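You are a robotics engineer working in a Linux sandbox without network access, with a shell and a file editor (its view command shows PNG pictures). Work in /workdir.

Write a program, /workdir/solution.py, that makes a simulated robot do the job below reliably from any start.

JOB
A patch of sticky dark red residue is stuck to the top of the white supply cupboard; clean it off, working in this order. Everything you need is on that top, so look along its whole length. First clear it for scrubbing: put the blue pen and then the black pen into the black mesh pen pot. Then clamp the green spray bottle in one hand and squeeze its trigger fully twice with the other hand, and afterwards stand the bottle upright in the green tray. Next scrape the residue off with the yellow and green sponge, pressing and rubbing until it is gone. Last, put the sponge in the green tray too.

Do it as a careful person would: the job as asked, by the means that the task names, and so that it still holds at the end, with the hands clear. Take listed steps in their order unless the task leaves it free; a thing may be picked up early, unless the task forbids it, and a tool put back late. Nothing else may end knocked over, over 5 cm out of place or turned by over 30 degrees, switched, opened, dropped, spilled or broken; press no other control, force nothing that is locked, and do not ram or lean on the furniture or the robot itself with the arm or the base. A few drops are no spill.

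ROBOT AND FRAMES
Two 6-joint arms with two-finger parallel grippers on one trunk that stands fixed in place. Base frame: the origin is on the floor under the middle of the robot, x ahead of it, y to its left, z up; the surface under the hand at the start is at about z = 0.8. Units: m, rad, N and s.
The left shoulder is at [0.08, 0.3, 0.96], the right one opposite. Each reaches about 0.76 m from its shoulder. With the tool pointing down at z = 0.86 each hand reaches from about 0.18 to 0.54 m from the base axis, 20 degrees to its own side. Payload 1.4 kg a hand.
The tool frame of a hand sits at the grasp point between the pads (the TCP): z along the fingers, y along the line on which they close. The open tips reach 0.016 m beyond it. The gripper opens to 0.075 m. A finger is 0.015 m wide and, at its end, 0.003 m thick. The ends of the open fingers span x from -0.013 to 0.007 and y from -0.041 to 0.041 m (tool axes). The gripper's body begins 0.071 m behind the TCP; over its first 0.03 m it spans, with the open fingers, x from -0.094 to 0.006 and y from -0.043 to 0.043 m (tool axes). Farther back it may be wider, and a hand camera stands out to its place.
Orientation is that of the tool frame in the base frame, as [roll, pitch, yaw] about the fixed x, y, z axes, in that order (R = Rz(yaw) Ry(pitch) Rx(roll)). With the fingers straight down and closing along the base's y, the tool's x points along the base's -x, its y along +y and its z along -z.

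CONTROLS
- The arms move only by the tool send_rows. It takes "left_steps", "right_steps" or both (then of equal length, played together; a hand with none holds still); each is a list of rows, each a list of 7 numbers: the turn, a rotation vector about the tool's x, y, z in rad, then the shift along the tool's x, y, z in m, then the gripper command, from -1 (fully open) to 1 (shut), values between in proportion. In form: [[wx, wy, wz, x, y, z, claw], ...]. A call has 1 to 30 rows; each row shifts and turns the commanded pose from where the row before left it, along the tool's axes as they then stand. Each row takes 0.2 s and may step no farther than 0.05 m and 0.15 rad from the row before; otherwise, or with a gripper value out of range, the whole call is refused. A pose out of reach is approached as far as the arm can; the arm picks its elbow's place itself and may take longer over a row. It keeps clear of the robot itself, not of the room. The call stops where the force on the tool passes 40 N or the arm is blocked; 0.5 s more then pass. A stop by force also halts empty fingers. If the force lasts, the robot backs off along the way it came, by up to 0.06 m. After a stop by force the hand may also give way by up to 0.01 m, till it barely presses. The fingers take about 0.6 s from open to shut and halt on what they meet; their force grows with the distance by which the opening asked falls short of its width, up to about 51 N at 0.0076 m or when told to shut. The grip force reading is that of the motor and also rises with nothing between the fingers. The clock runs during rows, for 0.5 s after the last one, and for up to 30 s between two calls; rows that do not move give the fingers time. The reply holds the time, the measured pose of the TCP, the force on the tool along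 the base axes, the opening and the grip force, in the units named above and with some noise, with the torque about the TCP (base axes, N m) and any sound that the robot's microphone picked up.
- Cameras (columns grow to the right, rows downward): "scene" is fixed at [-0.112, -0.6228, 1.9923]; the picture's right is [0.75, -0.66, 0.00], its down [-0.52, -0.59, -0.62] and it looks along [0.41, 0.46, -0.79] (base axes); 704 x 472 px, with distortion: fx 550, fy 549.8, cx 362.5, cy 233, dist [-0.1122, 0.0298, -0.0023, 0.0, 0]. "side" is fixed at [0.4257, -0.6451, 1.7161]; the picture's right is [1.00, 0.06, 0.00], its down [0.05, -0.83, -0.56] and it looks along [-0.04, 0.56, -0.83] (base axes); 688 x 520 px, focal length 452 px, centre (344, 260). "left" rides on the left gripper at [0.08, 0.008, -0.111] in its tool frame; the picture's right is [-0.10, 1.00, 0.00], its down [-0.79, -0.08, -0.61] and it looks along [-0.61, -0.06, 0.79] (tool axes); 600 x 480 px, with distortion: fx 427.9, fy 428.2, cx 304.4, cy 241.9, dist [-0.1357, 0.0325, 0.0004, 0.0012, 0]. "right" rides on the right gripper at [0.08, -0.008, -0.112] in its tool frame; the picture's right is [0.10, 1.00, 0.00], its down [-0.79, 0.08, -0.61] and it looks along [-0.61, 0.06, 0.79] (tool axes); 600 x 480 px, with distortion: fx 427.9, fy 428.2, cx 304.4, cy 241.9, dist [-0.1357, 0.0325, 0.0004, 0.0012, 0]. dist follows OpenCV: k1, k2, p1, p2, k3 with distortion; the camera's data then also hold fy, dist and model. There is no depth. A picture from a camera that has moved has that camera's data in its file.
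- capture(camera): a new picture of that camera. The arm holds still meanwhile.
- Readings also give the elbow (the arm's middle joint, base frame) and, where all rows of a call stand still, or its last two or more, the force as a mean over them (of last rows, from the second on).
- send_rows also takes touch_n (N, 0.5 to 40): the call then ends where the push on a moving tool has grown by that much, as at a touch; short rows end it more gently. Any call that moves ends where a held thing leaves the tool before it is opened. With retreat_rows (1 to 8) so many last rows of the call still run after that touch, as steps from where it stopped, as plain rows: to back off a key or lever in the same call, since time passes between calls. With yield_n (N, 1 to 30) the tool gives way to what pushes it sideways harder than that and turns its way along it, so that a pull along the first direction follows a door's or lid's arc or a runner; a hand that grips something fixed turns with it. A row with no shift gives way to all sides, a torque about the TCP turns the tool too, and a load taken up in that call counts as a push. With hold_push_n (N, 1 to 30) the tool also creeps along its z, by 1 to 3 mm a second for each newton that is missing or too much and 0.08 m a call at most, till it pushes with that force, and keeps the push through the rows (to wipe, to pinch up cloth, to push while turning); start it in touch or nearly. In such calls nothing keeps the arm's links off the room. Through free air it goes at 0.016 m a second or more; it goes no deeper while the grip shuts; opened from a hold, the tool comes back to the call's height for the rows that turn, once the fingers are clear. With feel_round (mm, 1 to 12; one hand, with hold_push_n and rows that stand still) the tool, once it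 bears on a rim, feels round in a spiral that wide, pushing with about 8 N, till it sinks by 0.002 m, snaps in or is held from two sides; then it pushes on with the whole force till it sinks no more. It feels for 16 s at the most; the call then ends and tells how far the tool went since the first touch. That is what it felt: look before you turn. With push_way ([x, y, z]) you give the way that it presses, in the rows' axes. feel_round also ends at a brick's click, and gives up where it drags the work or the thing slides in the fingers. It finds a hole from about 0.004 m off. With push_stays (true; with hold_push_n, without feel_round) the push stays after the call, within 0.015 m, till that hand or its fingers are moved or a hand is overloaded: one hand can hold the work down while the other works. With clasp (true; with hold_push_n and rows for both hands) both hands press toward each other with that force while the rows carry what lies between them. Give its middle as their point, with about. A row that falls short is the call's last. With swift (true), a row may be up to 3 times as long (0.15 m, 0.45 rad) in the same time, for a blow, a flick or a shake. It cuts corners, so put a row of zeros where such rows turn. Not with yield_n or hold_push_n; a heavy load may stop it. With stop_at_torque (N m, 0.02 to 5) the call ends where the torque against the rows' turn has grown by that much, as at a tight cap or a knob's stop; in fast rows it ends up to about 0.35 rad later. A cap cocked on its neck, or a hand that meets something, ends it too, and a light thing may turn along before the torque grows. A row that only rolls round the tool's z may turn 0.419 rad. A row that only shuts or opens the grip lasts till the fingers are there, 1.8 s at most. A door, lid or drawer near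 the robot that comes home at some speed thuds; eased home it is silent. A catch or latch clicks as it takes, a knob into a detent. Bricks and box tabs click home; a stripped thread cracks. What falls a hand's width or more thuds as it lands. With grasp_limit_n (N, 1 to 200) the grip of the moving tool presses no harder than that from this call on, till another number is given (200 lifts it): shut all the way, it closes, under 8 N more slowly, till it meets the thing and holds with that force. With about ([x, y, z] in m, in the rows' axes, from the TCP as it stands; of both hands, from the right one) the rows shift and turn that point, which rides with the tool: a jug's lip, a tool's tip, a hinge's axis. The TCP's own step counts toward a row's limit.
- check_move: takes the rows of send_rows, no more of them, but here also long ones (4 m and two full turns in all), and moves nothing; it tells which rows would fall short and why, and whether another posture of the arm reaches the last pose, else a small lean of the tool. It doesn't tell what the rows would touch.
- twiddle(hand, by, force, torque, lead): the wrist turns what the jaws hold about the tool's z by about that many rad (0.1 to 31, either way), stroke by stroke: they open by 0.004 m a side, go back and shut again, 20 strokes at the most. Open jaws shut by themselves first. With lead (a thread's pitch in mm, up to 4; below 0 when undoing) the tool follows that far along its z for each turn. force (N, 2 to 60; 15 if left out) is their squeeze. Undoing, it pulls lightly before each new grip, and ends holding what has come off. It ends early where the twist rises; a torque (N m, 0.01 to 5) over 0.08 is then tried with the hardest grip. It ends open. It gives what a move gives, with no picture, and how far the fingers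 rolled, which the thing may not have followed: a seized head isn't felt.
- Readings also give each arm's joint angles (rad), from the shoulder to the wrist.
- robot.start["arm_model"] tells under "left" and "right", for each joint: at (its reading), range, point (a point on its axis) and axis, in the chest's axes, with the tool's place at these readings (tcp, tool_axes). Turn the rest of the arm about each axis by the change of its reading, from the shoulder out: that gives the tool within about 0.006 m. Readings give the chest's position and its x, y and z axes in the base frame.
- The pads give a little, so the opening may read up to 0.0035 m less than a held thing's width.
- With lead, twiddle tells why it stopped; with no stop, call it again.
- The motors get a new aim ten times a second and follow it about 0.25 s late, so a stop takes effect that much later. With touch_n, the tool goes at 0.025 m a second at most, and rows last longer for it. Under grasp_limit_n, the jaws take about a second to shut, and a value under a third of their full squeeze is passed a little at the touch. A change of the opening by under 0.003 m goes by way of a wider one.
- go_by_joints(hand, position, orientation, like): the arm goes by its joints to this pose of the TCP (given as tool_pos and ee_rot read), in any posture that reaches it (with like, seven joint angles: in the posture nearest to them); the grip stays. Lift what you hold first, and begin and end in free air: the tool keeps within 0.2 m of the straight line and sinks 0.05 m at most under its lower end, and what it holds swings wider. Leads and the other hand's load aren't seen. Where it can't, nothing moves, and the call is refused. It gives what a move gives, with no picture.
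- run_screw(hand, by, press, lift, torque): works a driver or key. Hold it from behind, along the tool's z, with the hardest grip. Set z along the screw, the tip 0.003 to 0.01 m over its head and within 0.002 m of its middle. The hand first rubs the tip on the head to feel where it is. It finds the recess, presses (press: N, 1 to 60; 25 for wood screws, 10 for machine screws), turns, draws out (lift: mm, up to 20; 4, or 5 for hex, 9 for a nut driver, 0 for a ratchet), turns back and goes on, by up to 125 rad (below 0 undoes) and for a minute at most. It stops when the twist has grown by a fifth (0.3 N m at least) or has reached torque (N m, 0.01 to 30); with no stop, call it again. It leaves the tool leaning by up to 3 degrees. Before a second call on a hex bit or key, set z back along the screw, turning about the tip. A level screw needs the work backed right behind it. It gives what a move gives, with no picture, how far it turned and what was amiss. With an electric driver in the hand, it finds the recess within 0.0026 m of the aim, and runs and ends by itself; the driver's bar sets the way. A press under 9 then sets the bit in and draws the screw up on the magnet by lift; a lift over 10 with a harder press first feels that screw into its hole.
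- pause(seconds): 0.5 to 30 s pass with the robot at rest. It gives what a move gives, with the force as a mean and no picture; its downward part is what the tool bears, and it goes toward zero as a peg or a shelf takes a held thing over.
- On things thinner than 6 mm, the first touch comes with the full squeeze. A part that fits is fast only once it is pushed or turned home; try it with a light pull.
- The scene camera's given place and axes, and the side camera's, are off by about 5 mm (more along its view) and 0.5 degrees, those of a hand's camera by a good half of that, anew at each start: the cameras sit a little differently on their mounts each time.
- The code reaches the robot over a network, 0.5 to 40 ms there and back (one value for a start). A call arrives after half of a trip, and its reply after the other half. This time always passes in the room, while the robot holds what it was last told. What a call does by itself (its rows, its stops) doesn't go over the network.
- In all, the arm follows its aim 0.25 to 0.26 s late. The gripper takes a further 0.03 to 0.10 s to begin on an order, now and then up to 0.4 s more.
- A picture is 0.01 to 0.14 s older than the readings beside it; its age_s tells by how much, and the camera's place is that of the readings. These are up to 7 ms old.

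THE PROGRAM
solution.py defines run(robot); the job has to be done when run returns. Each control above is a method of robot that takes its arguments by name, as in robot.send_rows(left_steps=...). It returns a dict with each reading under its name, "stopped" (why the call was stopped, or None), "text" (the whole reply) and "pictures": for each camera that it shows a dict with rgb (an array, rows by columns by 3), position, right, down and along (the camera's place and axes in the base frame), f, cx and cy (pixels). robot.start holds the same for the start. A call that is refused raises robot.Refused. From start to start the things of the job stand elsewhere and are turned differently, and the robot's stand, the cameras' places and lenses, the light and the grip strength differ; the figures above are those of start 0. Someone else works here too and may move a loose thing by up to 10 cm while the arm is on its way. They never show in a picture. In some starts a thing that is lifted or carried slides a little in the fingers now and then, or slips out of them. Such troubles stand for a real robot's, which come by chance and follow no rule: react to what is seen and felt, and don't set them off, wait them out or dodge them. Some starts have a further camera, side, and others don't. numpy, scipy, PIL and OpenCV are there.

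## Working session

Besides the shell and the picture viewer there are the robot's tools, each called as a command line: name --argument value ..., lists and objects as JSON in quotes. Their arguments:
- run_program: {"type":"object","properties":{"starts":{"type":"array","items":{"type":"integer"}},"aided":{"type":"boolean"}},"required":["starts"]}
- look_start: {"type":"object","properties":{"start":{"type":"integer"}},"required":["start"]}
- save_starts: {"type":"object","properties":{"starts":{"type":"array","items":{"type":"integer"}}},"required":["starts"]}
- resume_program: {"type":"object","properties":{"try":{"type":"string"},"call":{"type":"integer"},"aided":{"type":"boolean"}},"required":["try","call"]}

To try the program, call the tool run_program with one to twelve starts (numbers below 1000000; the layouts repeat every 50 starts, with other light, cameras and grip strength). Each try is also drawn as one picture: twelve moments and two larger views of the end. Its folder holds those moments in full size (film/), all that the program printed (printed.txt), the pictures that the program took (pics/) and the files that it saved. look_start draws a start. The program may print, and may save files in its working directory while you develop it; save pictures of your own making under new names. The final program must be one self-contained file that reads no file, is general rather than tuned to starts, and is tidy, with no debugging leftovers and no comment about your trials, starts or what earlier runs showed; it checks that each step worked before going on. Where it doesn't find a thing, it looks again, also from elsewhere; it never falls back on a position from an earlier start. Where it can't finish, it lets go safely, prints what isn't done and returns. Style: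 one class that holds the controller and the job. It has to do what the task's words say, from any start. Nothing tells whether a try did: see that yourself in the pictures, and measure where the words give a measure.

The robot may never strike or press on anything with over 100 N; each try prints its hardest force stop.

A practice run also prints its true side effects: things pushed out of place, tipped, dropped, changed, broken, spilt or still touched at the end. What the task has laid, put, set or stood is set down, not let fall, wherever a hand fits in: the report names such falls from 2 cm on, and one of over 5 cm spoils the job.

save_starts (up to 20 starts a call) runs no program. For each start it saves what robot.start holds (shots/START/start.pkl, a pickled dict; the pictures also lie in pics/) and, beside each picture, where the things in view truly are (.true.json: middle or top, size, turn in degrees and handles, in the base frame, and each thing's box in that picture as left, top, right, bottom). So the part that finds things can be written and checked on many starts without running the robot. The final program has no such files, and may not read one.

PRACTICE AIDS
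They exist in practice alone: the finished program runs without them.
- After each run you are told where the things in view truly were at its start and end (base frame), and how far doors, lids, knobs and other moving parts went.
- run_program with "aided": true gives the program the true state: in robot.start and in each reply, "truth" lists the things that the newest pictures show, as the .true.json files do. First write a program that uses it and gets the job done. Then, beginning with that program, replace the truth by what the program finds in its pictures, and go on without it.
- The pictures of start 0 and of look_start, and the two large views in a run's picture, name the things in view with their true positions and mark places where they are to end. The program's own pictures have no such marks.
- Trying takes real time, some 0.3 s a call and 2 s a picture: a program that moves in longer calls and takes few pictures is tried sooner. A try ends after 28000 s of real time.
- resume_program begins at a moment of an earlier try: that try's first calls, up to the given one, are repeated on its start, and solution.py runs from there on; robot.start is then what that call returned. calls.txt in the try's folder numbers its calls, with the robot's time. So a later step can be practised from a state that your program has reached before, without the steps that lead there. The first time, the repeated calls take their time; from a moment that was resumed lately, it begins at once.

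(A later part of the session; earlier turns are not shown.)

run_program --starts '[4,5,6,9,10,11,12,13,14,15,16,17]' --aided true

```text
start 4: the program ran to its end; ended at 504 s after 274 calls; force stops 0; side effects: none; picture: runs/019_start4/film.png
truly, at the start (base frame, m): pen middle [0.395, 0.209, 0.805], turned 8.0 degrees; pen pot middle [0.706, 0.139, 0.849], turned -90.0 degrees; pen middle [0.433, 0.075, 0.805], turned -60.0 degrees; small spray bottle middle [0.458, -0.075, 0.912], turned -98.0 degrees; returns tray top [0.612, -0.124, 0.803], turned -178.0 degrees; sponge middle [0.417, -0.406, 0.816]; returns tray middle [0.612, -0.124, 0.825], turned 2.0 degrees; whiteboard wiper middle [0.62, -0.4, 0.814], turned -180.0 degrees; packed tray middle [0.476, 0.5, 0.755], turned -90.0 degrees; right supply cupboard door middle [0.325, -0.299, 0.541], turned to 0.0 degrees (shut 0.0, open 108.0); left supply cupboard door middle [0.325, 0.099, 0.541], turned to 0.0 degrees (shut 0.0, open 108.0)
truly, at the end (base frame, m): pen middle [0.724, 0.128, 0.871], turned 0.0 degrees; pen pot middle [0.706, 0.139, 0.849], turned -90.0 degrees; pen middle [0.725, 0.15, 0.871], turned -5.0 degrees; small spray bottle middle [0.602, -0.058, 0.915], turned -160.0 degrees; small spray bottle trigger middle [0.63, -0.048, 0.983], turned to -0.0 degrees (shut 0.0, open 20.0); returns tray top [0.612, -0.124, 0.803], turned -178.0 degrees; sponge middle [0.621, -0.167, 0.819]; returns tray middle [0.612, -0.124, 0.825], turned 2.0 degrees
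truly, parts that move: right supply cupboard door turns from 0 (shut) to 108 (open) degrees: 0 at the start, 0 to 0 on the way, 0 at the end; left supply cupboard door turns from 0 (shut) to 108 (open) degrees: 0 at the start, 0 to 0 on the way, 0 at the end; small spray bottle trigger turns from 0 (shut) to 20 (open) degrees: -0 at the start, -0 to 20 on the way, -0 at the end
all done
cpu 79

start 5: the program ran to its end; ended at 483 s after 245 calls; force stops 0; side effects: none; picture: runs/019_start5/film.png
truly, at the start (base frame, m): pen middle [0.321, 0.24, 0.805], turned -108.0 degrees; pen pot middle [0.5, 0.21, 0.849], turned -26.0 degrees; pen middle [0.395, 0.042, 0.805], turned -138.0 degrees; small spray bottle middle [0.398, -0.05, 0.912], turned -180.0 degrees; small spray bottle trigger middle [0.429, -0.05, 0.98], turned to -0.0 degrees (shut 0.0, open 20.0); returns tray top [0.57, -0.01, 0.803], turned 0.0 degrees; sponge middle [0.365, -0.396, 0.816]; returns tray middle [0.57, -0.01, 0.825], turned 180.0 degrees; whiteboard wiper middle [0.57, -0.35, 0.814], turned -180.0 degrees; packed tray middle [0.426, 0.55, 0.755], turned -90.0 degrees; right supply cupboard door middle [0.275, -0.249, 0.541], turned to 0.0 degrees (shut 0.0, open 108.0); left supply cupboard door middle [0.275, 0.149, 0.541], turned to 0.0 degrees (shut 0.0, open 108.0)
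truly, at the end (base frame, m): pen middle [0.504, 0.203, 0.863], turned -27.0 degrees; pen pot middle [0.5, 0.21, 0.849], turned -26.0 degrees; pen middle [0.509, 0.216, 0.864], turned 146.0 degrees; small spray bottle middle [0.577, 0.047, 0.915], turned 165.0 degrees; returns tray top [0.571, -0.01, 0.803], turned 0.0 degrees; sponge middle [0.575, -0.072, 0.819]; returns tray middle [0.571, -0.01, 0.825], turned 180.0 degrees
truly, parts that move: small spray bottle trigger turns from 0 (shut) to 20 (open) degrees: -0 at the start, -0 to 20 on the way, -0 at the end; right supply cupboard door turns from 0 (shut) to 108 (open) degrees: 0 at the start, 0 to 0 on the way, 0 at the end; left supply cupboard door turns from 0 (shut) to 108 (open) degrees: 0 at the start, 0 to 0 on the way, 0 at the end
all done
cpu 83

start 6: the program ran to its end; ended at 530 s after 274 calls; force stops 0; side effects: none; picture: runs/019_start6/film.png
truly, at the start (base frame, m): pen middle [0.411, 0.221, 0.805], turned 124.0 degrees; pen pot middle [0.655, 0.303, 0.849], turned 162.0 degrees; pen middle [0.414, 0.079, 0.805], turned -160.0 degrees; small spray bottle middle [0.418, -0.03, 0.912], turned 64.0 degrees; small spray bottle trigger middle [0.405, -0.057, 0.98], turned to -0.0 degrees (shut 0.0, open 20.0); returns tray top [0.619, -0.033, 0.803], turned 4.0 degrees; sponge middle [0.422, -0.397, 0.816]; returns tray middle [0.619, -0.033, 0.825], turned -176.0 degrees; whiteboard wiper middle [0.62, -0.35, 0.814], turned -180.0 degrees; packed tray middle [0.476, 0.55, 0.755], turned -90.0 degrees; right supply cupboard door middle [0.325, -0.249, 0.541], turned to 0.0 degrees (shut 0.0, open 108.0); left supply cupboard door middle [0.325, 0.149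, 0.541], turned to 0.0 degrees (shut 0.0, open 108.0)
truly, at the end (base frame, m): pen middle [0.66, 0.298, 0.863], turned 173.0 degrees; pen pot middle [0.655, 0.303, 0.849], turned 163.0 degrees; pen middle [0.645, 0.297, 0.863], turned -96.0 degrees; small spray bottle middle [0.614, 0.021, 0.915], turned 158.0 degrees; small spray bottle trigger middle [0.643, 0.009, 0.983], turned to -0.0 degrees (shut 0.0, open 20.0); returns tray top [0.619, -0.033, 0.803], turned 4.0 degrees; sponge middle [0.621, -0.089, 0.819]; returns tray middle [0.619, -0.033, 0.825], turned -176.0 degrees
truly, parts that move: small spray bottle trigger turns from 0 (shut) to 20 (open) degrees: -0 at the start, -0 to 20 on the way, -0 at the end; right supply cupboard door turns from 0 (shut) to 108 (open) degrees: 0 at the start, 0 to 0 on the way, 0 at the end; left supply cupboard door turns from 0 (shut) to 108 (open) degrees: 0 at the start, 0 to 0 on the way, 0 at the end
all done
cpu 86

start 9: the program ran to its end; ended at 393 s after 213 calls; force stops 0; side effects: none; picture: runs/019_start9/film.png
truly, at the start (base frame, m): pen middle [0.467, 0.257, 0.805], turned -64.0 degrees; pen pot middle [0.625, 0.283, 0.849], turned 142.0 degrees; pen middle [0.398, 0.102, 0.805], turned -93.0 degrees; small spray bottle middle [0.493, 0.038, 0.912], turned 146.0 degrees; small spray bottle trigger middle [0.518, 0.021, 0.98], turned to -0.0 degrees (shut 0.0, open 20.0); returns tray top [0.67, -0.01, 0.803], turned 0.0 degrees; sponge middle [0.459, -0.398, 0.816]; returns tray middle [0.67, -0.01, 0.825], turned 180.0 degrees; whiteboard wiper middle [0.67, -0.35, 0.814], turned -180.0 degrees; packed tray middle [0.526, 0.55, 0.755], turned -90.0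 degrees; right supply cupboard door middle [0.375, -0.249, 0.541], turned to 0.0 degrees (shut 0.0, open 108.0); left supply cupboard door middle [0.375, 0.149, 0.541], turned to 0.0 degrees (shut 0.0, open 108.0)
truly, at the end (base frame, m): pen middle [0.632, 0.277, 0.863], turned -4.0 degrees; pen pot middle [0.625, 0.283, 0.849], turned 142.0 degrees; pen middle [0.633, 0.295, 0.864], turned 163.0 degrees; small spray bottle middle [0.68, 0.047, 0.915], turned 157.0 degrees; small spray bottle trigger middle [0.708, 0.035, 0.983], turned to -0.0 degrees (shut 0.0, open 20.0); returns tray top [0.671, -0.011, 0.803], turned 0.0 degrees; sponge middle [0.666, -0.057, 0.819]; returns tray middle [0.671, -0.011, 0.825], turned 180.0 degrees
truly, parts that move: small spray bottle trigger turns from 0 (shut) to 20 (open) degrees: -0 at the start, -0 to 20 on the way, -0 at the end; right supply cupboard door turns from 0 (shut) to 108 (open) degrees: 0 at the start, 0 to 0 on the way, 0 at the end; left supply cupboard door turns from 0 (shut) to 108 (open) degrees: 0 at the start, 0 to 0 on the way, 0 at the end
all done
cpu 73

start 10: the program ran to its end; ended at 528 s after 277 calls; force stops 0; side effects: none; picture: runs/019_start10/film.png
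truly, at the start (base frame, m): pen middle [0.374, 0.264, 0.805], turned 53.0 degrees; pen pot middle [0.501, 0.305, 0.849], turned 90.0 degrees; pen middle [0.429, 0.1, 0.805], turned -103.0 degrees; small spray bottle middle [0.314, -0.055, 0.912], turned 93.0 degrees; small spray bottle trigger middle [0.316, -0.086, 0.98], turned to -0.0 degrees (shut 0.0, open 20.0); returns tray top [0.57, -0.01, 0.803], turned 0.0 degrees; sponge middle [0.396, -0.39, 0.816]; returns tray middle [0.57, -0.01, 0.825], turned 180.0 degrees; whiteboard wiper middle [0.57, -0.35, 0.814], turned -180.0 degrees; packed tray middle [0.426, 0.55, 0.755], turned -90.0 degrees; right supply cupboard door middle [0.275, -0.249, 0.541], turned to 0.0 degrees (shut 0.0, open 108.0); left supply cupboard door middle [0.275, 0.149, 0.541], turned to 0.0 degrees (shut 0.0, open 108.0)
truly, at the end (base frame, m): pen middle [0.507, 0.301, 0.863], turned -174.0 degrees; pen pot middle [0.501, 0.305, 0.849], turned 91.0 degrees; pen middle [0.51, 0.316, 0.864], turned -10.0 degrees; small spray bottle middle [0.596, 0.05, 0.915], turned 159.0 degrees; small spray bottle trigger middle [0.625, 0.039, 0.983], turned to -0.0 degrees (shut 0.0, open 20.0); returns tray top [0.571, -0.011, 0.803], turned 0.0 degrees; sponge middle [0.564, -0.04, 0.819]; returns tray middle [0.571, -0.011, 0.825], turned 180.0 degrees
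truly, parts that move: small spray bottle trigger turns from 0 (shut) to 20 (open) degrees: -0 at the start, -0 to 20 on the way, -0 at the end; right supply cupboard door turns from 0 (shut) to 108 (open) degrees: 0 at the start, 0 to 0 on the way, 0 at the end; left supply cupboard door turns from 0 (shut) to 108 (open) degrees: 0 at the start, 0 to 0 on the way, 0 at the end
all done
cpu 84

start 11: the program ran to its end; ended at 605 s after 314 calls; force stops 0; side effects: none; picture: runs/019_start11/film.png
truly, at the start (base frame, m): pen middle [0.451, 0.166, 0.805], turned -39.0 degrees; pen pot middle [0.588, 0.136, 0.849], turned -19.0 degrees; pen middle [0.352, 0.05, 0.805], turned -141.0 degrees; small spray bottle middle [0.355, -0.089, 0.912], turned 154.0 degrees; small spray bottle trigger middle [0.382, -0.102, 0.98], turned to -0.0 degrees (shut 0.0, open 20.0); returns tray top [0.581, -0.08, 0.803], turned 172.0 degrees; sponge middle [0.396, -0.392, 0.816]; returns tray middle [0.581, -0.08, 0.825], turned -8.0 degrees; whiteboard wiper middle [0.57, -0.4, 0.814], turned -180.0 degrees; packed tray middle [0.426, 0.5, 0.755], turned -90.0 degrees; right supply cupboard door middle [0.275, -0.299, 0.541], turned to 0.0 degrees (shut 0.0, open 108.0); left supply cupboard door middle [0.275, 0.099, 0.541], turned to 0.0 degrees (shut 0.0, open 108.0)
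truly, at the end (base frame, m): pen middle [0.596, 0.139, 0.863], turned 152.0 degrees; pen pot middle [0.588, 0.136, 0.849], turned -19.0 degrees; pen middle [0.589, 0.122, 0.864], turned 167.0 degrees; small spray bottle middle [0.591, -0.027, 0.915], turned 157.0 degrees; small spray bottle trigger middle [0.62, -0.039, 0.983], turned to -0.0 degrees (shut 0.0, open 20.0); returns tray top [0.582, -0.081, 0.803], turned 172.0 degrees; sponge middle [0.565, -0.112, 0.819]; returns tray middle [0.582, -0.081, 0.825], turned -8.0 degrees
truly, parts that move: small spray bottle trigger turns from 0 (shut) to 20 (open) degrees: -0 at the start, -0 to 20 on the way, -0 at the end; right supply cupboard door turns from 0 (shut) to 108 (open) degrees: 0 at the start, 0 to 0 on the way, 0 at the end; left supply cupboard door turns from 0 (shut) to 108 (open) degrees: 0 at the start, 0 to 0 on the way, 0 at the end
all done
cpu 108

start 12: the program ran to its end; ended at 668 s after 338 calls; force stops 0; side effects: none; picture: runs/019_start12/film.png
truly, at the start (base frame, m): pen middle [0.474, 0.25, 0.805], turned -105.0 degrees; pen pot middle [0.656, 0.184, 0.849], turned -55.0 degrees; pen middle [0.397, 0.005, 0.805], turned -47.0 degrees; small spray bottle middle [0.448, -0.1, 0.912], turned -180.0 degrees; small spray bottle trigger middle [0.479, -0.1, 0.98], turned to -0.0 degrees (shut 0.0, open 20.0); returns tray top [0.62, -0.06, 0.803], turned 0.0 degrees; sponge middle [0.489, -0.414, 0.816]; returns tray middle [0.62, -0.06, 0.825], turned 180.0 degrees; whiteboard wiper middle [0.62, -0.4, 0.814], turned -180.0 degrees; packed tray middle [0.476, 0.5, 0.755], turned -90.0 degrees; right supply cupboard door middle [0.325,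 -0.299, 0.541], turned to 0.0 degrees (shut 0.0, open 108.0); left supply cupboard door middle [0.325, 0.099, 0.541], turned to 0.0 degrees (shut 0.0, open 108.0)
truly, at the end (base frame, m): pen middle [0.663, 0.187, 0.862], turned 176.0 degrees; pen pot middle [0.656, 0.184, 0.849], turned -54.0 degrees; pen middle [0.663, 0.171, 0.864], turned -172.0 degrees; small spray bottle middle [0.607, 0.005, 0.915], turned -144.0 degrees; small spray bottle trigger middle [0.631, 0.023, 0.983], turned to -0.0 degrees (shut 0.0, open 20.0); returns tray top [0.62, -0.06, 0.803], turned 0.0 degrees; sponge middle [0.616, -0.097, 0.819]; returns tray middle [0.62, -0.06, 0.825], turned 180.0 degrees
truly, parts that move: small spray bottle trigger turns from 0 (shut) to 20 (open) degrees: -0 at the start, -0 to 20 on the way, -0 at the end; right supply cupboard door turns from 0 (shut) to 108 (open) degrees: 0 at the start, 0 to 0 on the way, 0 at the end; left supply cupboard door turns from 0 (shut) to 108 (open) degrees: 0 at the start, 0 to 0 on the way, 0 at the end
setback: the blue pen has moved
all done
cpu 91

start 13: the program ran to its end; ended at 332 s after 183 calls; force stops 0; side effects: none; picture: runs/019_start13/film.png
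truly, at the start (base frame, m): pen middle [0.507, 0.2, 0.805], turned 176.0 degrees; pen pot middle [0.673, 0.183, 0.849], turned -85.0 degrees; pen middle [0.474, 0.056, 0.805], turned 35.0 degrees; small spray bottle middle [0.5, -0.033, 0.912], turned 175.0 degrees; small spray bottle trigger middle [0.531, -0.035, 0.98], turned to -0.0 degrees (shut 0.0, open 20.0); returns tray top [0.67, -0.01, 0.803], turned 0.0 degrees; sponge middle [0.467, -0.337, 0.816]; returns tray middle [0.67, -0.01, 0.825], turned 180.0 degrees; whiteboard wiper middle [0.67, -0.35, 0.814], turned -180.0 degrees; packed tray middle [0.526, 0.55, 0.755], turned -90.0 degrees; right supply cupboard door middle [0.375, -0.249, 0.541], turned to 0.0 degrees (shut 0.0, open 108.0); left supply cupboard door middle [0.375, 0.149, 0.541], turned to 0.0 degrees (shut 0.0, open 108.0)
truly, at the end (base frame, m): pen middle [0.678, 0.184, 0.863], turned 161.0 degrees; pen pot middle [0.673, 0.183, 0.849], turned -85.0 degrees; pen middle [0.676, 0.17, 0.864], turned 170.0 degrees; small spray bottle middle [0.668, 0.047, 0.915], turned 161.0 degrees; small spray bottle trigger middle [0.697, 0.037, 0.983], turned to -0.0 degrees (shut 0.0, open 20.0); returns tray top [0.671, -0.01, 0.803], turned 0.0 degrees; sponge middle [0.666, -0.047, 0.819]; returns tray middle [0.671, -0.01, 0.825], turned 180.0 degrees
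truly, parts that move: small spray bottle trigger turns from 0 (shut) to 20 (open) degrees: -0 at the start, -0 to 20 on the way, -0 at the end; right supply cupboard door turns from 0 (shut) to 108 (open) degrees: 0 at the start, 0 to 0 on the way, 0 at the end; left supply cupboard door turns from 0 (shut) to 108 (open) degrees: 0 at the start, 0 to 0 on the way, 0 at the end
all done
cpu 67

start 14: the program ran to its end; ended at 456 s after 239 calls; force stops 0; side effects: none; picture: runs/019_start14/film.png
truly, at the start (base frame, m): pen middle [0.337, 0.202, 0.805], turned 76.0 degrees; pen pot middle [0.493, 0.232, 0.849], turned 31.0 degrees; pen middle [0.396, 0.004, 0.805], turned -125.0 degrees; small spray bottle middle [0.334, -0.106, 0.912], turned -6.0 degrees; small spray bottle trigger middle [0.303, -0.103, 0.98], turned to -0.0 degrees (shut 0.0, open 20.0); returns tray top [0.57, -0.06, 0.803], turned 0.0 degrees; sponge middle [0.5, -0.287, 0.816]; returns tray middle [0.57, -0.06, 0.825], turned 180.0 degrees; whiteboard wiper middle [0.57, -0.4, 0.814], turned -180.0 degrees; packed tray middle [0.426, 0.5, 0.755], turned -90.0 degrees; right supply cupboard door middle [0.275, -0.299, 0.541], turned to 0.0 degrees (shut 0.0, open 108.0); left supply cupboard door middle [0.275, 0.099, 0.541], turned to 0.0 degrees (shut 0.0, open 108.0)
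truly, at the end (base frame, m): pen middle [0.497, 0.225, 0.863], turned 162.0 degrees; pen pot middle [0.493, 0.232, 0.849], turned 31.0 degrees; pen middle [0.503, 0.24, 0.864], turned 154.0 degrees; small spray bottle middle [0.555, -0.007, 0.915], turned 156.0 degrees; small spray bottle trigger middle [0.583, -0.019, 0.983], turned to -0.0 degrees (shut 0.0, open 20.0); returns tray top [0.57, -0.06, 0.803], turned 0.0 degrees; sponge middle [0.563, -0.108, 0.819]; returns tray middle [0.57, -0.06, 0.825], turned 180.0 degrees
truly, parts that move: small spray bottle trigger turns from 0 (shut) to 20 (open) degrees: -0 at the start, -0 to 20 on the way, -0 at the end; right supply cupboard door turns from 0 (shut) to 108 (open) degrees: 0 at the start, 0 to 0 on the way, 0 at the end; left supply cupboard door turns from 0 (shut) to 108 (open) degrees: 0 at the start, 0 to 0 on the way, 0 at the end
all done
cpu 81

start 15: the program ran to its end; ended at 619 s after 324 calls; force stops 0; side effects: none; picture: runs/019_start15/film.png
truly, at the start (base frame, m): pen middle [0.366, 0.154, 0.805], turned 107.0 degrees; pen pot middle [0.524, 0.31, 0.849], turned 90.0 degrees; pen middle [0.486, 0.162, 0.805], turned 87.0 degrees; small spray bottle middle [0.403, -0.04, 0.912], turned 13.0 degrees; small spray bottle trigger middle [0.373, -0.047, 0.98], turned to -0.0 degrees (shut 0.0, open 20.0); returns tray top [0.632, 0.017, 0.803], turned 174.0 degrees; sponge middle [0.403, -0.311, 0.816]; returns tray middle [0.632, 0.017, 0.825], turned -6.0 degrees; whiteboard wiper middle [0.62, -0.35, 0.814], turned -180.0 degrees; packed tray middle [0.476, 0.55, 0.755], turned -90.0 degrees; right supply cupboard door middle [0.325, -0.249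, 0.541], turned to 0.0 degrees (shut 0.0, open 108.0); left supply cupboard door middle [0.325, 0.149, 0.541], turned to 0.0 degrees (shut 0.0, open 108.0)
truly, at the end (base frame, m): pen middle [0.529, 0.315, 0.863], turned 175.0 degrees; pen pot middle [0.524, 0.31, 0.849], turned 90.0 degrees; pen middle [0.53, 0.301, 0.864], turned -176.0 degrees; small spray bottle middle [0.597, 0.015, 0.915], turned 159.0 degrees; small spray bottle trigger middle [0.626, 0.004, 0.983], turned to -0.0 degrees (shut 0.0, open 20.0); returns tray top [0.603, -0.052, 0.803], turned 174.0 degrees; sponge middle [0.616, -0.086, 0.819]; returns tray middle [0.603, -0.052, 0.825], turned -6.0 degrees
truly, parts that move: small spray bottle trigger turns from 0 (shut) to 20 (open) degrees: -0 at the start, -0 to 20 on the way, -0 at the end; right supply cupboard door turns from 0 (shut) to 108 (open) degrees: 0 at the start, 0 to 0 on the way, 0 at the end; left supply cupboard door turns from 0 (shut) to 108 (open) degrees: 0 at the start, 0 to 0 on the way, 0 at the end
all done
cpu 95

start 16: the program ran to its end; ended at 597 s after 312 calls; force stops 0; side effects: none; picture: runs/019_start16/film.png
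truly, at the start (base frame, m): pen middle [0.459, 0.106, 0.805], turned 92.0 degrees; pen pot middle [0.677, 0.249, 0.849], turned -7.0 degrees; pen middle [0.423, -0.009, 0.805], turned 170.0 degrees; small spray bottle middle [0.448, -0.1, 0.912], turned -180.0 degrees; small spray bottle trigger middle [0.479, -0.1, 0.98], turned to -0.0 degrees (shut 0.0, open 20.0); returns tray top [0.62, -0.06, 0.803], turned 0.0 degrees; sponge middle [0.492, -0.332, 0.816]; returns tray middle [0.62, -0.06, 0.825], turned 180.0 degrees; whiteboard wiper middle [0.62, -0.4, 0.814], turned -180.0 degrees; packed tray middle [0.476, 0.5, 0.755], turned -90.0 degrees; right supply cupboard door middle [0.325, -0.299, 0.541], turned to 0.0 degrees (shut 0.0, open 108.0); left supply cupboard door middle [0.325, 0.099, 0.541], turned to 0.0 degrees (shut 0.0, open 108.0)
truly, at the end (base frame, m): pen middle [0.684, 0.253, 0.862], turned 168.0 degrees; pen pot middle [0.677, 0.249, 0.849], turned -7.0 degrees; pen middle [0.682, 0.236, 0.864], turned 179.0 degrees; small spray bottle middle [0.607, -0.005, 0.915], turned 153.0 degrees; small spray bottle trigger middle [0.634, -0.019, 0.983], turned to -0.0 degrees (shut 0.0, open 20.0); returns tray top [0.62, -0.06, 0.803], turned 0.0 degrees; sponge middle [0.624, -0.108, 0.819]; returns tray middle [0.62, -0.06, 0.825], turned 180.0 degrees
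truly, parts that move: small spray bottle trigger turns from 0 (shut) to 20 (open) degrees: -0 at the start, -0 to 20 on the way, -0 at the end; right supply cupboard door turns from 0 (shut) to 108 (open) degrees: 0 at the start, 0 to 0 on the way, 0 at the end; left supply cupboard door turns from 0 (shut) to 108 (open) degrees: 0 at the start, 0 to 0 on the way, 0 at the end
setback: the blue pen is not seen at its place
all done
cpu 94

start 17: the program ran to its end; ended at 529 s after 310 calls; force stops 0; side effects: none; picture: runs/019_start17/film.png
truly, at the start (base frame, m): pen middle [0.516, 0.196, 0.805], turned 151.0 degrees; pen pot middle [0.677, 0.152, 0.849], turned -180.0 degrees; pen middle [0.429, 0.036, 0.805], turned 26.0 degrees; small spray bottle middle [0.448, -0.1, 0.912], turned -180.0 degrees; small spray bottle trigger middle [0.479, -0.1, 0.98], turned to -0.0 degrees (shut 0.0, open 20.0); returns tray top [0.643, -0.093, 0.803], turned -3.0 degrees; sponge middle [0.386, -0.344, 0.816]; returns tray middle [0.643, -0.093, 0.825], turned 177.0 degrees; whiteboard wiper middle [0.62, -0.4, 0.814], turned -180.0 degrees; packed tray middle [0.476, 0.5, 0.755], turned -90.0 degrees; right supply cupboard door middle [0.325, -0.299, 0.541], turned to 0.0 degrees (shut 0.0, open 108.0); left supply cupboard door middle [0.325, 0.099, 0.541], turned to 0.0 degrees (shut 0.0, open 108.0)
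truly, at the end (base frame, m): pen middle [0.683, 0.148, 0.863], turned -172.0 degrees; pen pot middle [0.677, 0.152, 0.849], turned -180.0 degrees; pen middle [0.672, 0.153, 0.863], turned 23.0 degrees; small spray bottle middle [0.631, -0.036, 0.915], turned -159.0 degrees; small spray bottle trigger middle [0.659, -0.025, 0.983], turned to -0.0 degrees (shut 0.0, open 20.0); returns tray top [0.643, -0.093, 0.803], turned -3.0 degrees; sponge middle [0.652, -0.136, 0.819]; returns tray middle [0.643, -0.093, 0.825], turned 177.0 degrees
truly, parts that move: small spray bottle trigger turns from 0 (shut) to 20 (open) degrees: -0 at the start, -0 to 20 on the way, -0 at the end; right supply cupboard door turns from 0 (shut) to 108 (open) degrees: 0 at the start, 0 to 0 on the way, 0 at the end; left supply cupboard door turns from 0 (shut) to 108 (open) degrees: 0 at the start, 0 to 0 on the way, 0 at the end
all done
cpu 91
```

```bash
cd /workdir; cat /tmp/ks/m.txt | tail -30; for s in 4 5 6 9 10 11 12 13 14 15 16 17; do echo "== $s"; grep -E "marks|SETBACK|squeeze|shift|turn|not seen|sponge spot" runs/019_start$s/notes.txt | tr '\n' '|' | cut -c1-900; echo; done
```

```text
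0/0 b(0.44 -0.10 0) all done| moved sponge, spo 0.05 | pg0.3 pg0.1 bg0.3 bs0.0 ss1.2 | rows 1305 cpu 28 
1/0 b(0.47 -0.06 -4) all done| moved bottle, spo 0.27 | pg2.1 pg0.2 bg0.4 bs0.0 ss2.0 | rows 1282 cpu 27 
2/0 b(0.49 0.00 0) all done| moved black pen, spo 0.44 | pg0.1 pg0.0 bg0.3 bs0.0 ss5.3 | rows 1273 cpu 20 
3/0 b(0.40 0.04 3) all done| moved blue pen, blu 0.00, bla 0.00, spo 0.19 | pg4.2 sp0.5 pg0.1 pg5.0 sp0.2 pg0.2 bg0.4 bs0.0 ss1.2 | rows 1474 cpu 33 
4/0 b(0.46 -0.08 82) all done| moved tray, blu 0.00, spo 0.11 | pg4.2 sp0.3 pg0.4 pg0.6 bg0.3 bs0.0 ss1.1 | rows 1412 cpu 30 
5/0 b(0.39 -0.05 0) all done| moved pot, blu 0.00, spo 0.07 | pg3.6 sp1.2 pg0.1 pg0.1 bg0.4 bs0.0 ss1.1 | rows 1449 cpu 36 
6/0 b(0.39 -0.05 -116) all done| moved bottle, spo 0.11 | pg1.1 pg0.1 bginf tb2.0 bg0.3 bs0.0 ss1.1 | rows 1471 cpu 28 
7/0 b(0.40 -0.03 -167) all done| moved sponge, spo 0.16 | pg0.4 pg2.0 bginf tb1.8 bg0.4 bs0.0 ss1.5 | rows 1490 cpu 27 
8/0 b(0.44 -0.07 11) all done| moved bottle, spo 0.33 | pg1.5 pg0.4 bg0.4 bs0.0 ss1.8 | rows 1251 cpu 30 
9/0 b(0.49 0.04 -34) all done| moved tray, spo 0.39 | pg0.4 pg0.0 bg0.3 bs0.4 ss4.2 | rows 1230 cpu 32 
10/0 b(0.31 -0.05 -87) all done| moved tray, spo 0.01 | pg0.2 pg0.1 bg0.7 bs0.0 ss0.9 | rows 1316 cpu 41 
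11/0 b(0.35 -0.09 -26) all done| moved blue pen, bla 0.00, spo 0.04 | pg2.2 pginf sp0.3 pg0.3 bg0.5 bs0.0 ss0.2 | rows 1322 cpu 41 
12/0 b(0.44 -0.10 0) all done| moved black pen, blu 0.00, spo 0.04 | pginf sp0.3 pg0.2 pg0.1 bg0.4 bs0.0 ss1.6 | rows 1385 cpu 44 
13/0 b(0.49 -0.03 -5) no free way for the left arm; all done| moved tray, bla 0.00, spo 0.29 | pg1.2 pg4.1 sp0.3 pg0.1 bg0.5 bs0.3 ss1.9 | rows 1421 cpu 47 
14/0 b(0.34 -0.11 174) all done| moved pot, spo 0.00 | pg0.1 pg2.4 bginf tb2.5 bg0.4 bs0.0 ss0.9 | rows 1546 cpu 44 
15/0 b(0.41 -0.04 -167) all done| moved sponge, spo 0.28 | pg0.5 pg0.5 bginf tb1.9 bg0.3 bs0.0 ss1.7 | rows 1478 cpu 42 
== 4
43: shift pen left [0.416 0.137] 0.2408|120: squeeze 0.0525 True|122: squeeze 0.0526 True|191: marks 213 0.202 0.02762|224: marks 134 0.1261 0.03758|226: marks 147 0.05109 0.01254|258: marks 0 0.0159 0.02782|261: sponge spot [ 0.606 -0.169  0.805] 0.04617 0.7003|

== 5
95: squeeze 0.0509 True|97: squeeze 0.051 True|162: marks 208 0.1182 0|194: marks 38 0.1647 0|227: marks 0 0.01538 0.02053|231: sponge spot [ 0.576 -0.069  0.806] 0.08509 0.9364|

== 6
70: turn bottle right -2.041 -1.381 2.044|121: squeeze 0.0522 True|123: squeeze 0.0524 True|189: marks 327 0.165 0.02008|221: marks 95 0.1585 0.08644|223: marks 115 0.09764 0|256: marks 0 0.01821 0.01533|260: sponge spot [ 0.619 -0.095  0.811] 0.2033 1.38|

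== 9
96: squeeze 0.052 True|98: squeeze 0.0527 True|163: marks 205 0.09357 0|193: marks 0 0.01452 0.03602|195: marks 0 0.01256 0|199: sponge spot [ 0.655 -0.058  0.815] 0.2943 2.2|

== 10
90: squeeze 0.0524 True|92: squeeze 0.0524 True|161: marks 373 0.1632 0|192: marks 218 0.1979 0.0007587|224: marks 68 0.08719 0.0007587|257: marks 0 0.01525 0.0303|260: marks 0 0.01582 0|263: sponge spot [ 0.557 -0.047  0.804] 0.02046 0.5084|

== 11
16: shift pen left [0.463 0.178] 0.2284|116: squeeze 0.0524 True|118: squeeze 0.0524 True|199: marks 387 0.239 0.004198|232: marks 34 0.06175 0.01907|265: marks 14 0.04998 0.03181|267: marks 15 0.02508 0.003136|298: marks 0 0.01158 0.005664|301: sponge spot [ 0.554 -0.125  0.806] 0.08263 0.8887|

== 12
18: SETBACK the blue pen has moved|49: shift pen left [0.459 0.155] 0.3307|123: squeeze 0.0527 True|125: squeeze 0.0524 True|192: marks 162 0.1545 0|224: marks 253 0.1362 0.03788|226: marks 338 0.1505 0|257: marks 126 0.08939 0.00976|289: marks 84 0.18 0.001011|321: marks 0 0.01321 0.002478|324: sponge spot [ 0.606 -0.108  0.809] 0.1559 1.455|

== 13
97: squeeze 0.0525 True|99: squeeze 0.0527 True|164: marks 0 0.01577 0.002327|167: sponge spot [ 0.658 -0.051  0.816] 0.3192 1.912|

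== 14
68: turn bottle right 3.057 -1.405 2.333|119: squeeze 0.0529 True|121: squeeze 0.0523 True|188: marks 440 0.2376 0.00708|220: marks 0 0.01344 0|223: sponge spot [ 0.554 -0.114  0.807] 0.09358 1.635|

== 15
68: turn bottle right -2.937 -1.314 1.979|118: squeeze 0.0526 True|120: squeeze 0.053 True|185: marks 231 0.1579 0.1489|187: marks 297 0.1793 0.1042|189: marks 344 0.1682 0.09883|191: marks 359 0.1586 0.09883|223: marks 64 0.08925 0.119|225: marks 81 0.1452 0.09969|227: marks 101 0.1889 0.09883|229: marks 101 0.01624 0.09711|261: marks 18 0.03909 0.1369|263: marks 40 0.08949 0.1246|265: marks 50 0.0591 0.1052|267: marks 50 0.01305 0.101|299: marks 0 0.01703 0.1161|301: marks 0 0.01794 0.1091|303: marks 0 0.01622 0.1091|305: marks 0 0.01273 0.1058|309: sponge spot [ 0.612 -0.094  0.81 ] 0.1813 0.8612|

== 16
22: SETBACK the blue pen is not seen at its place|54: shift pen right [0.42  0.102] 0.7652|129: squeeze 0.0525 True|131: squeeze 0.0522 True|196: marks 465 0.1803 0.002529|228: marks 94 0.3013 0.03824|230: marks 121 0.3118 0|262: marks 24 0.04122 0|294: marks 0 0.01788 0.004502|298: sponge spot [ 0.623 -0.114  0.807] 0.1071 1.191|

== 17
16: shift pen left [0.413 0.165] 0.2033|118: squeeze 0.0524 True|120: squeeze 0.0524 True|187: marks 0 0 1|190: marks 864 0.8917 0|221: marks 938 0.9192 0.09697|223: marks 1032 0.9593 0.07881|225: marks 1067 0.8831 0.0736|227: marks 1067 1.054 0.06875|259: marks 93 0.1002 0|291: marks 0 0.01757 0.06505|293: marks 0 0.01333 0|296: sponge spot [ 0.64  -0.139  0.808] 0.1192 1.244|
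```

View /workdir/runs/019_start13/film.png

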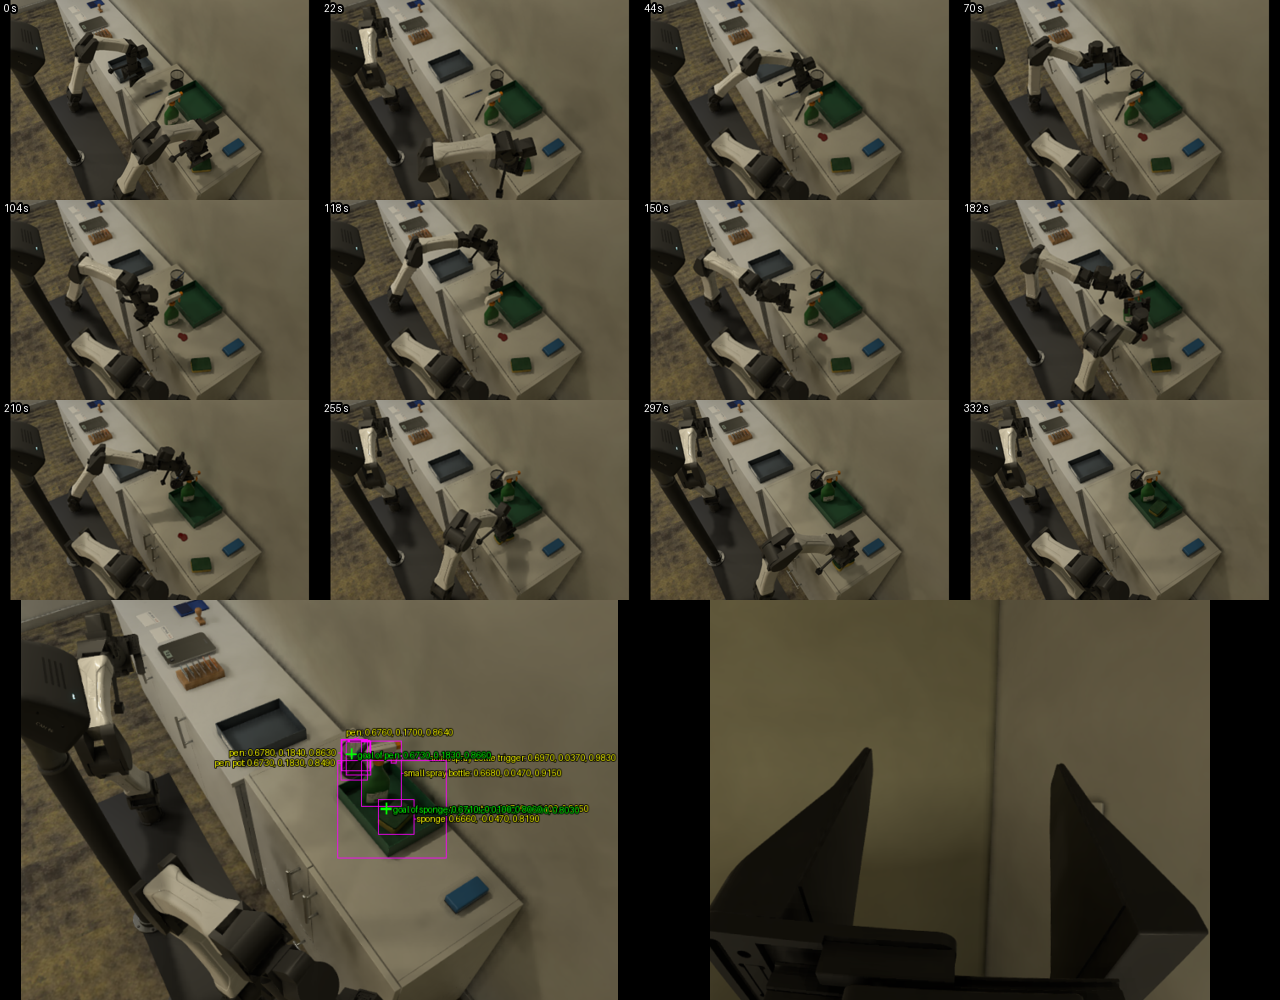

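```bash
cd /workdir; export OMP_NUM_THREADS=1; cat /tmp/t8.py; python3 /tmp/t8.py 019:17
```

```text
import sys;sys.path.insert(0,'/workdir/tools')
from show import *
ims=[]
for d in sys.argv[1:]:
    L=openlog(d)
    for i,(n,kw,rep,note) in enumerate(L):
        if n=='capture' and 'marks' in note['fn']:
            ims.append(rectified(L,i,note['snap']['residue'],.11,.0005))
cv2.imwrite('view/a.png',mont(ims[:16],4,.9))
```

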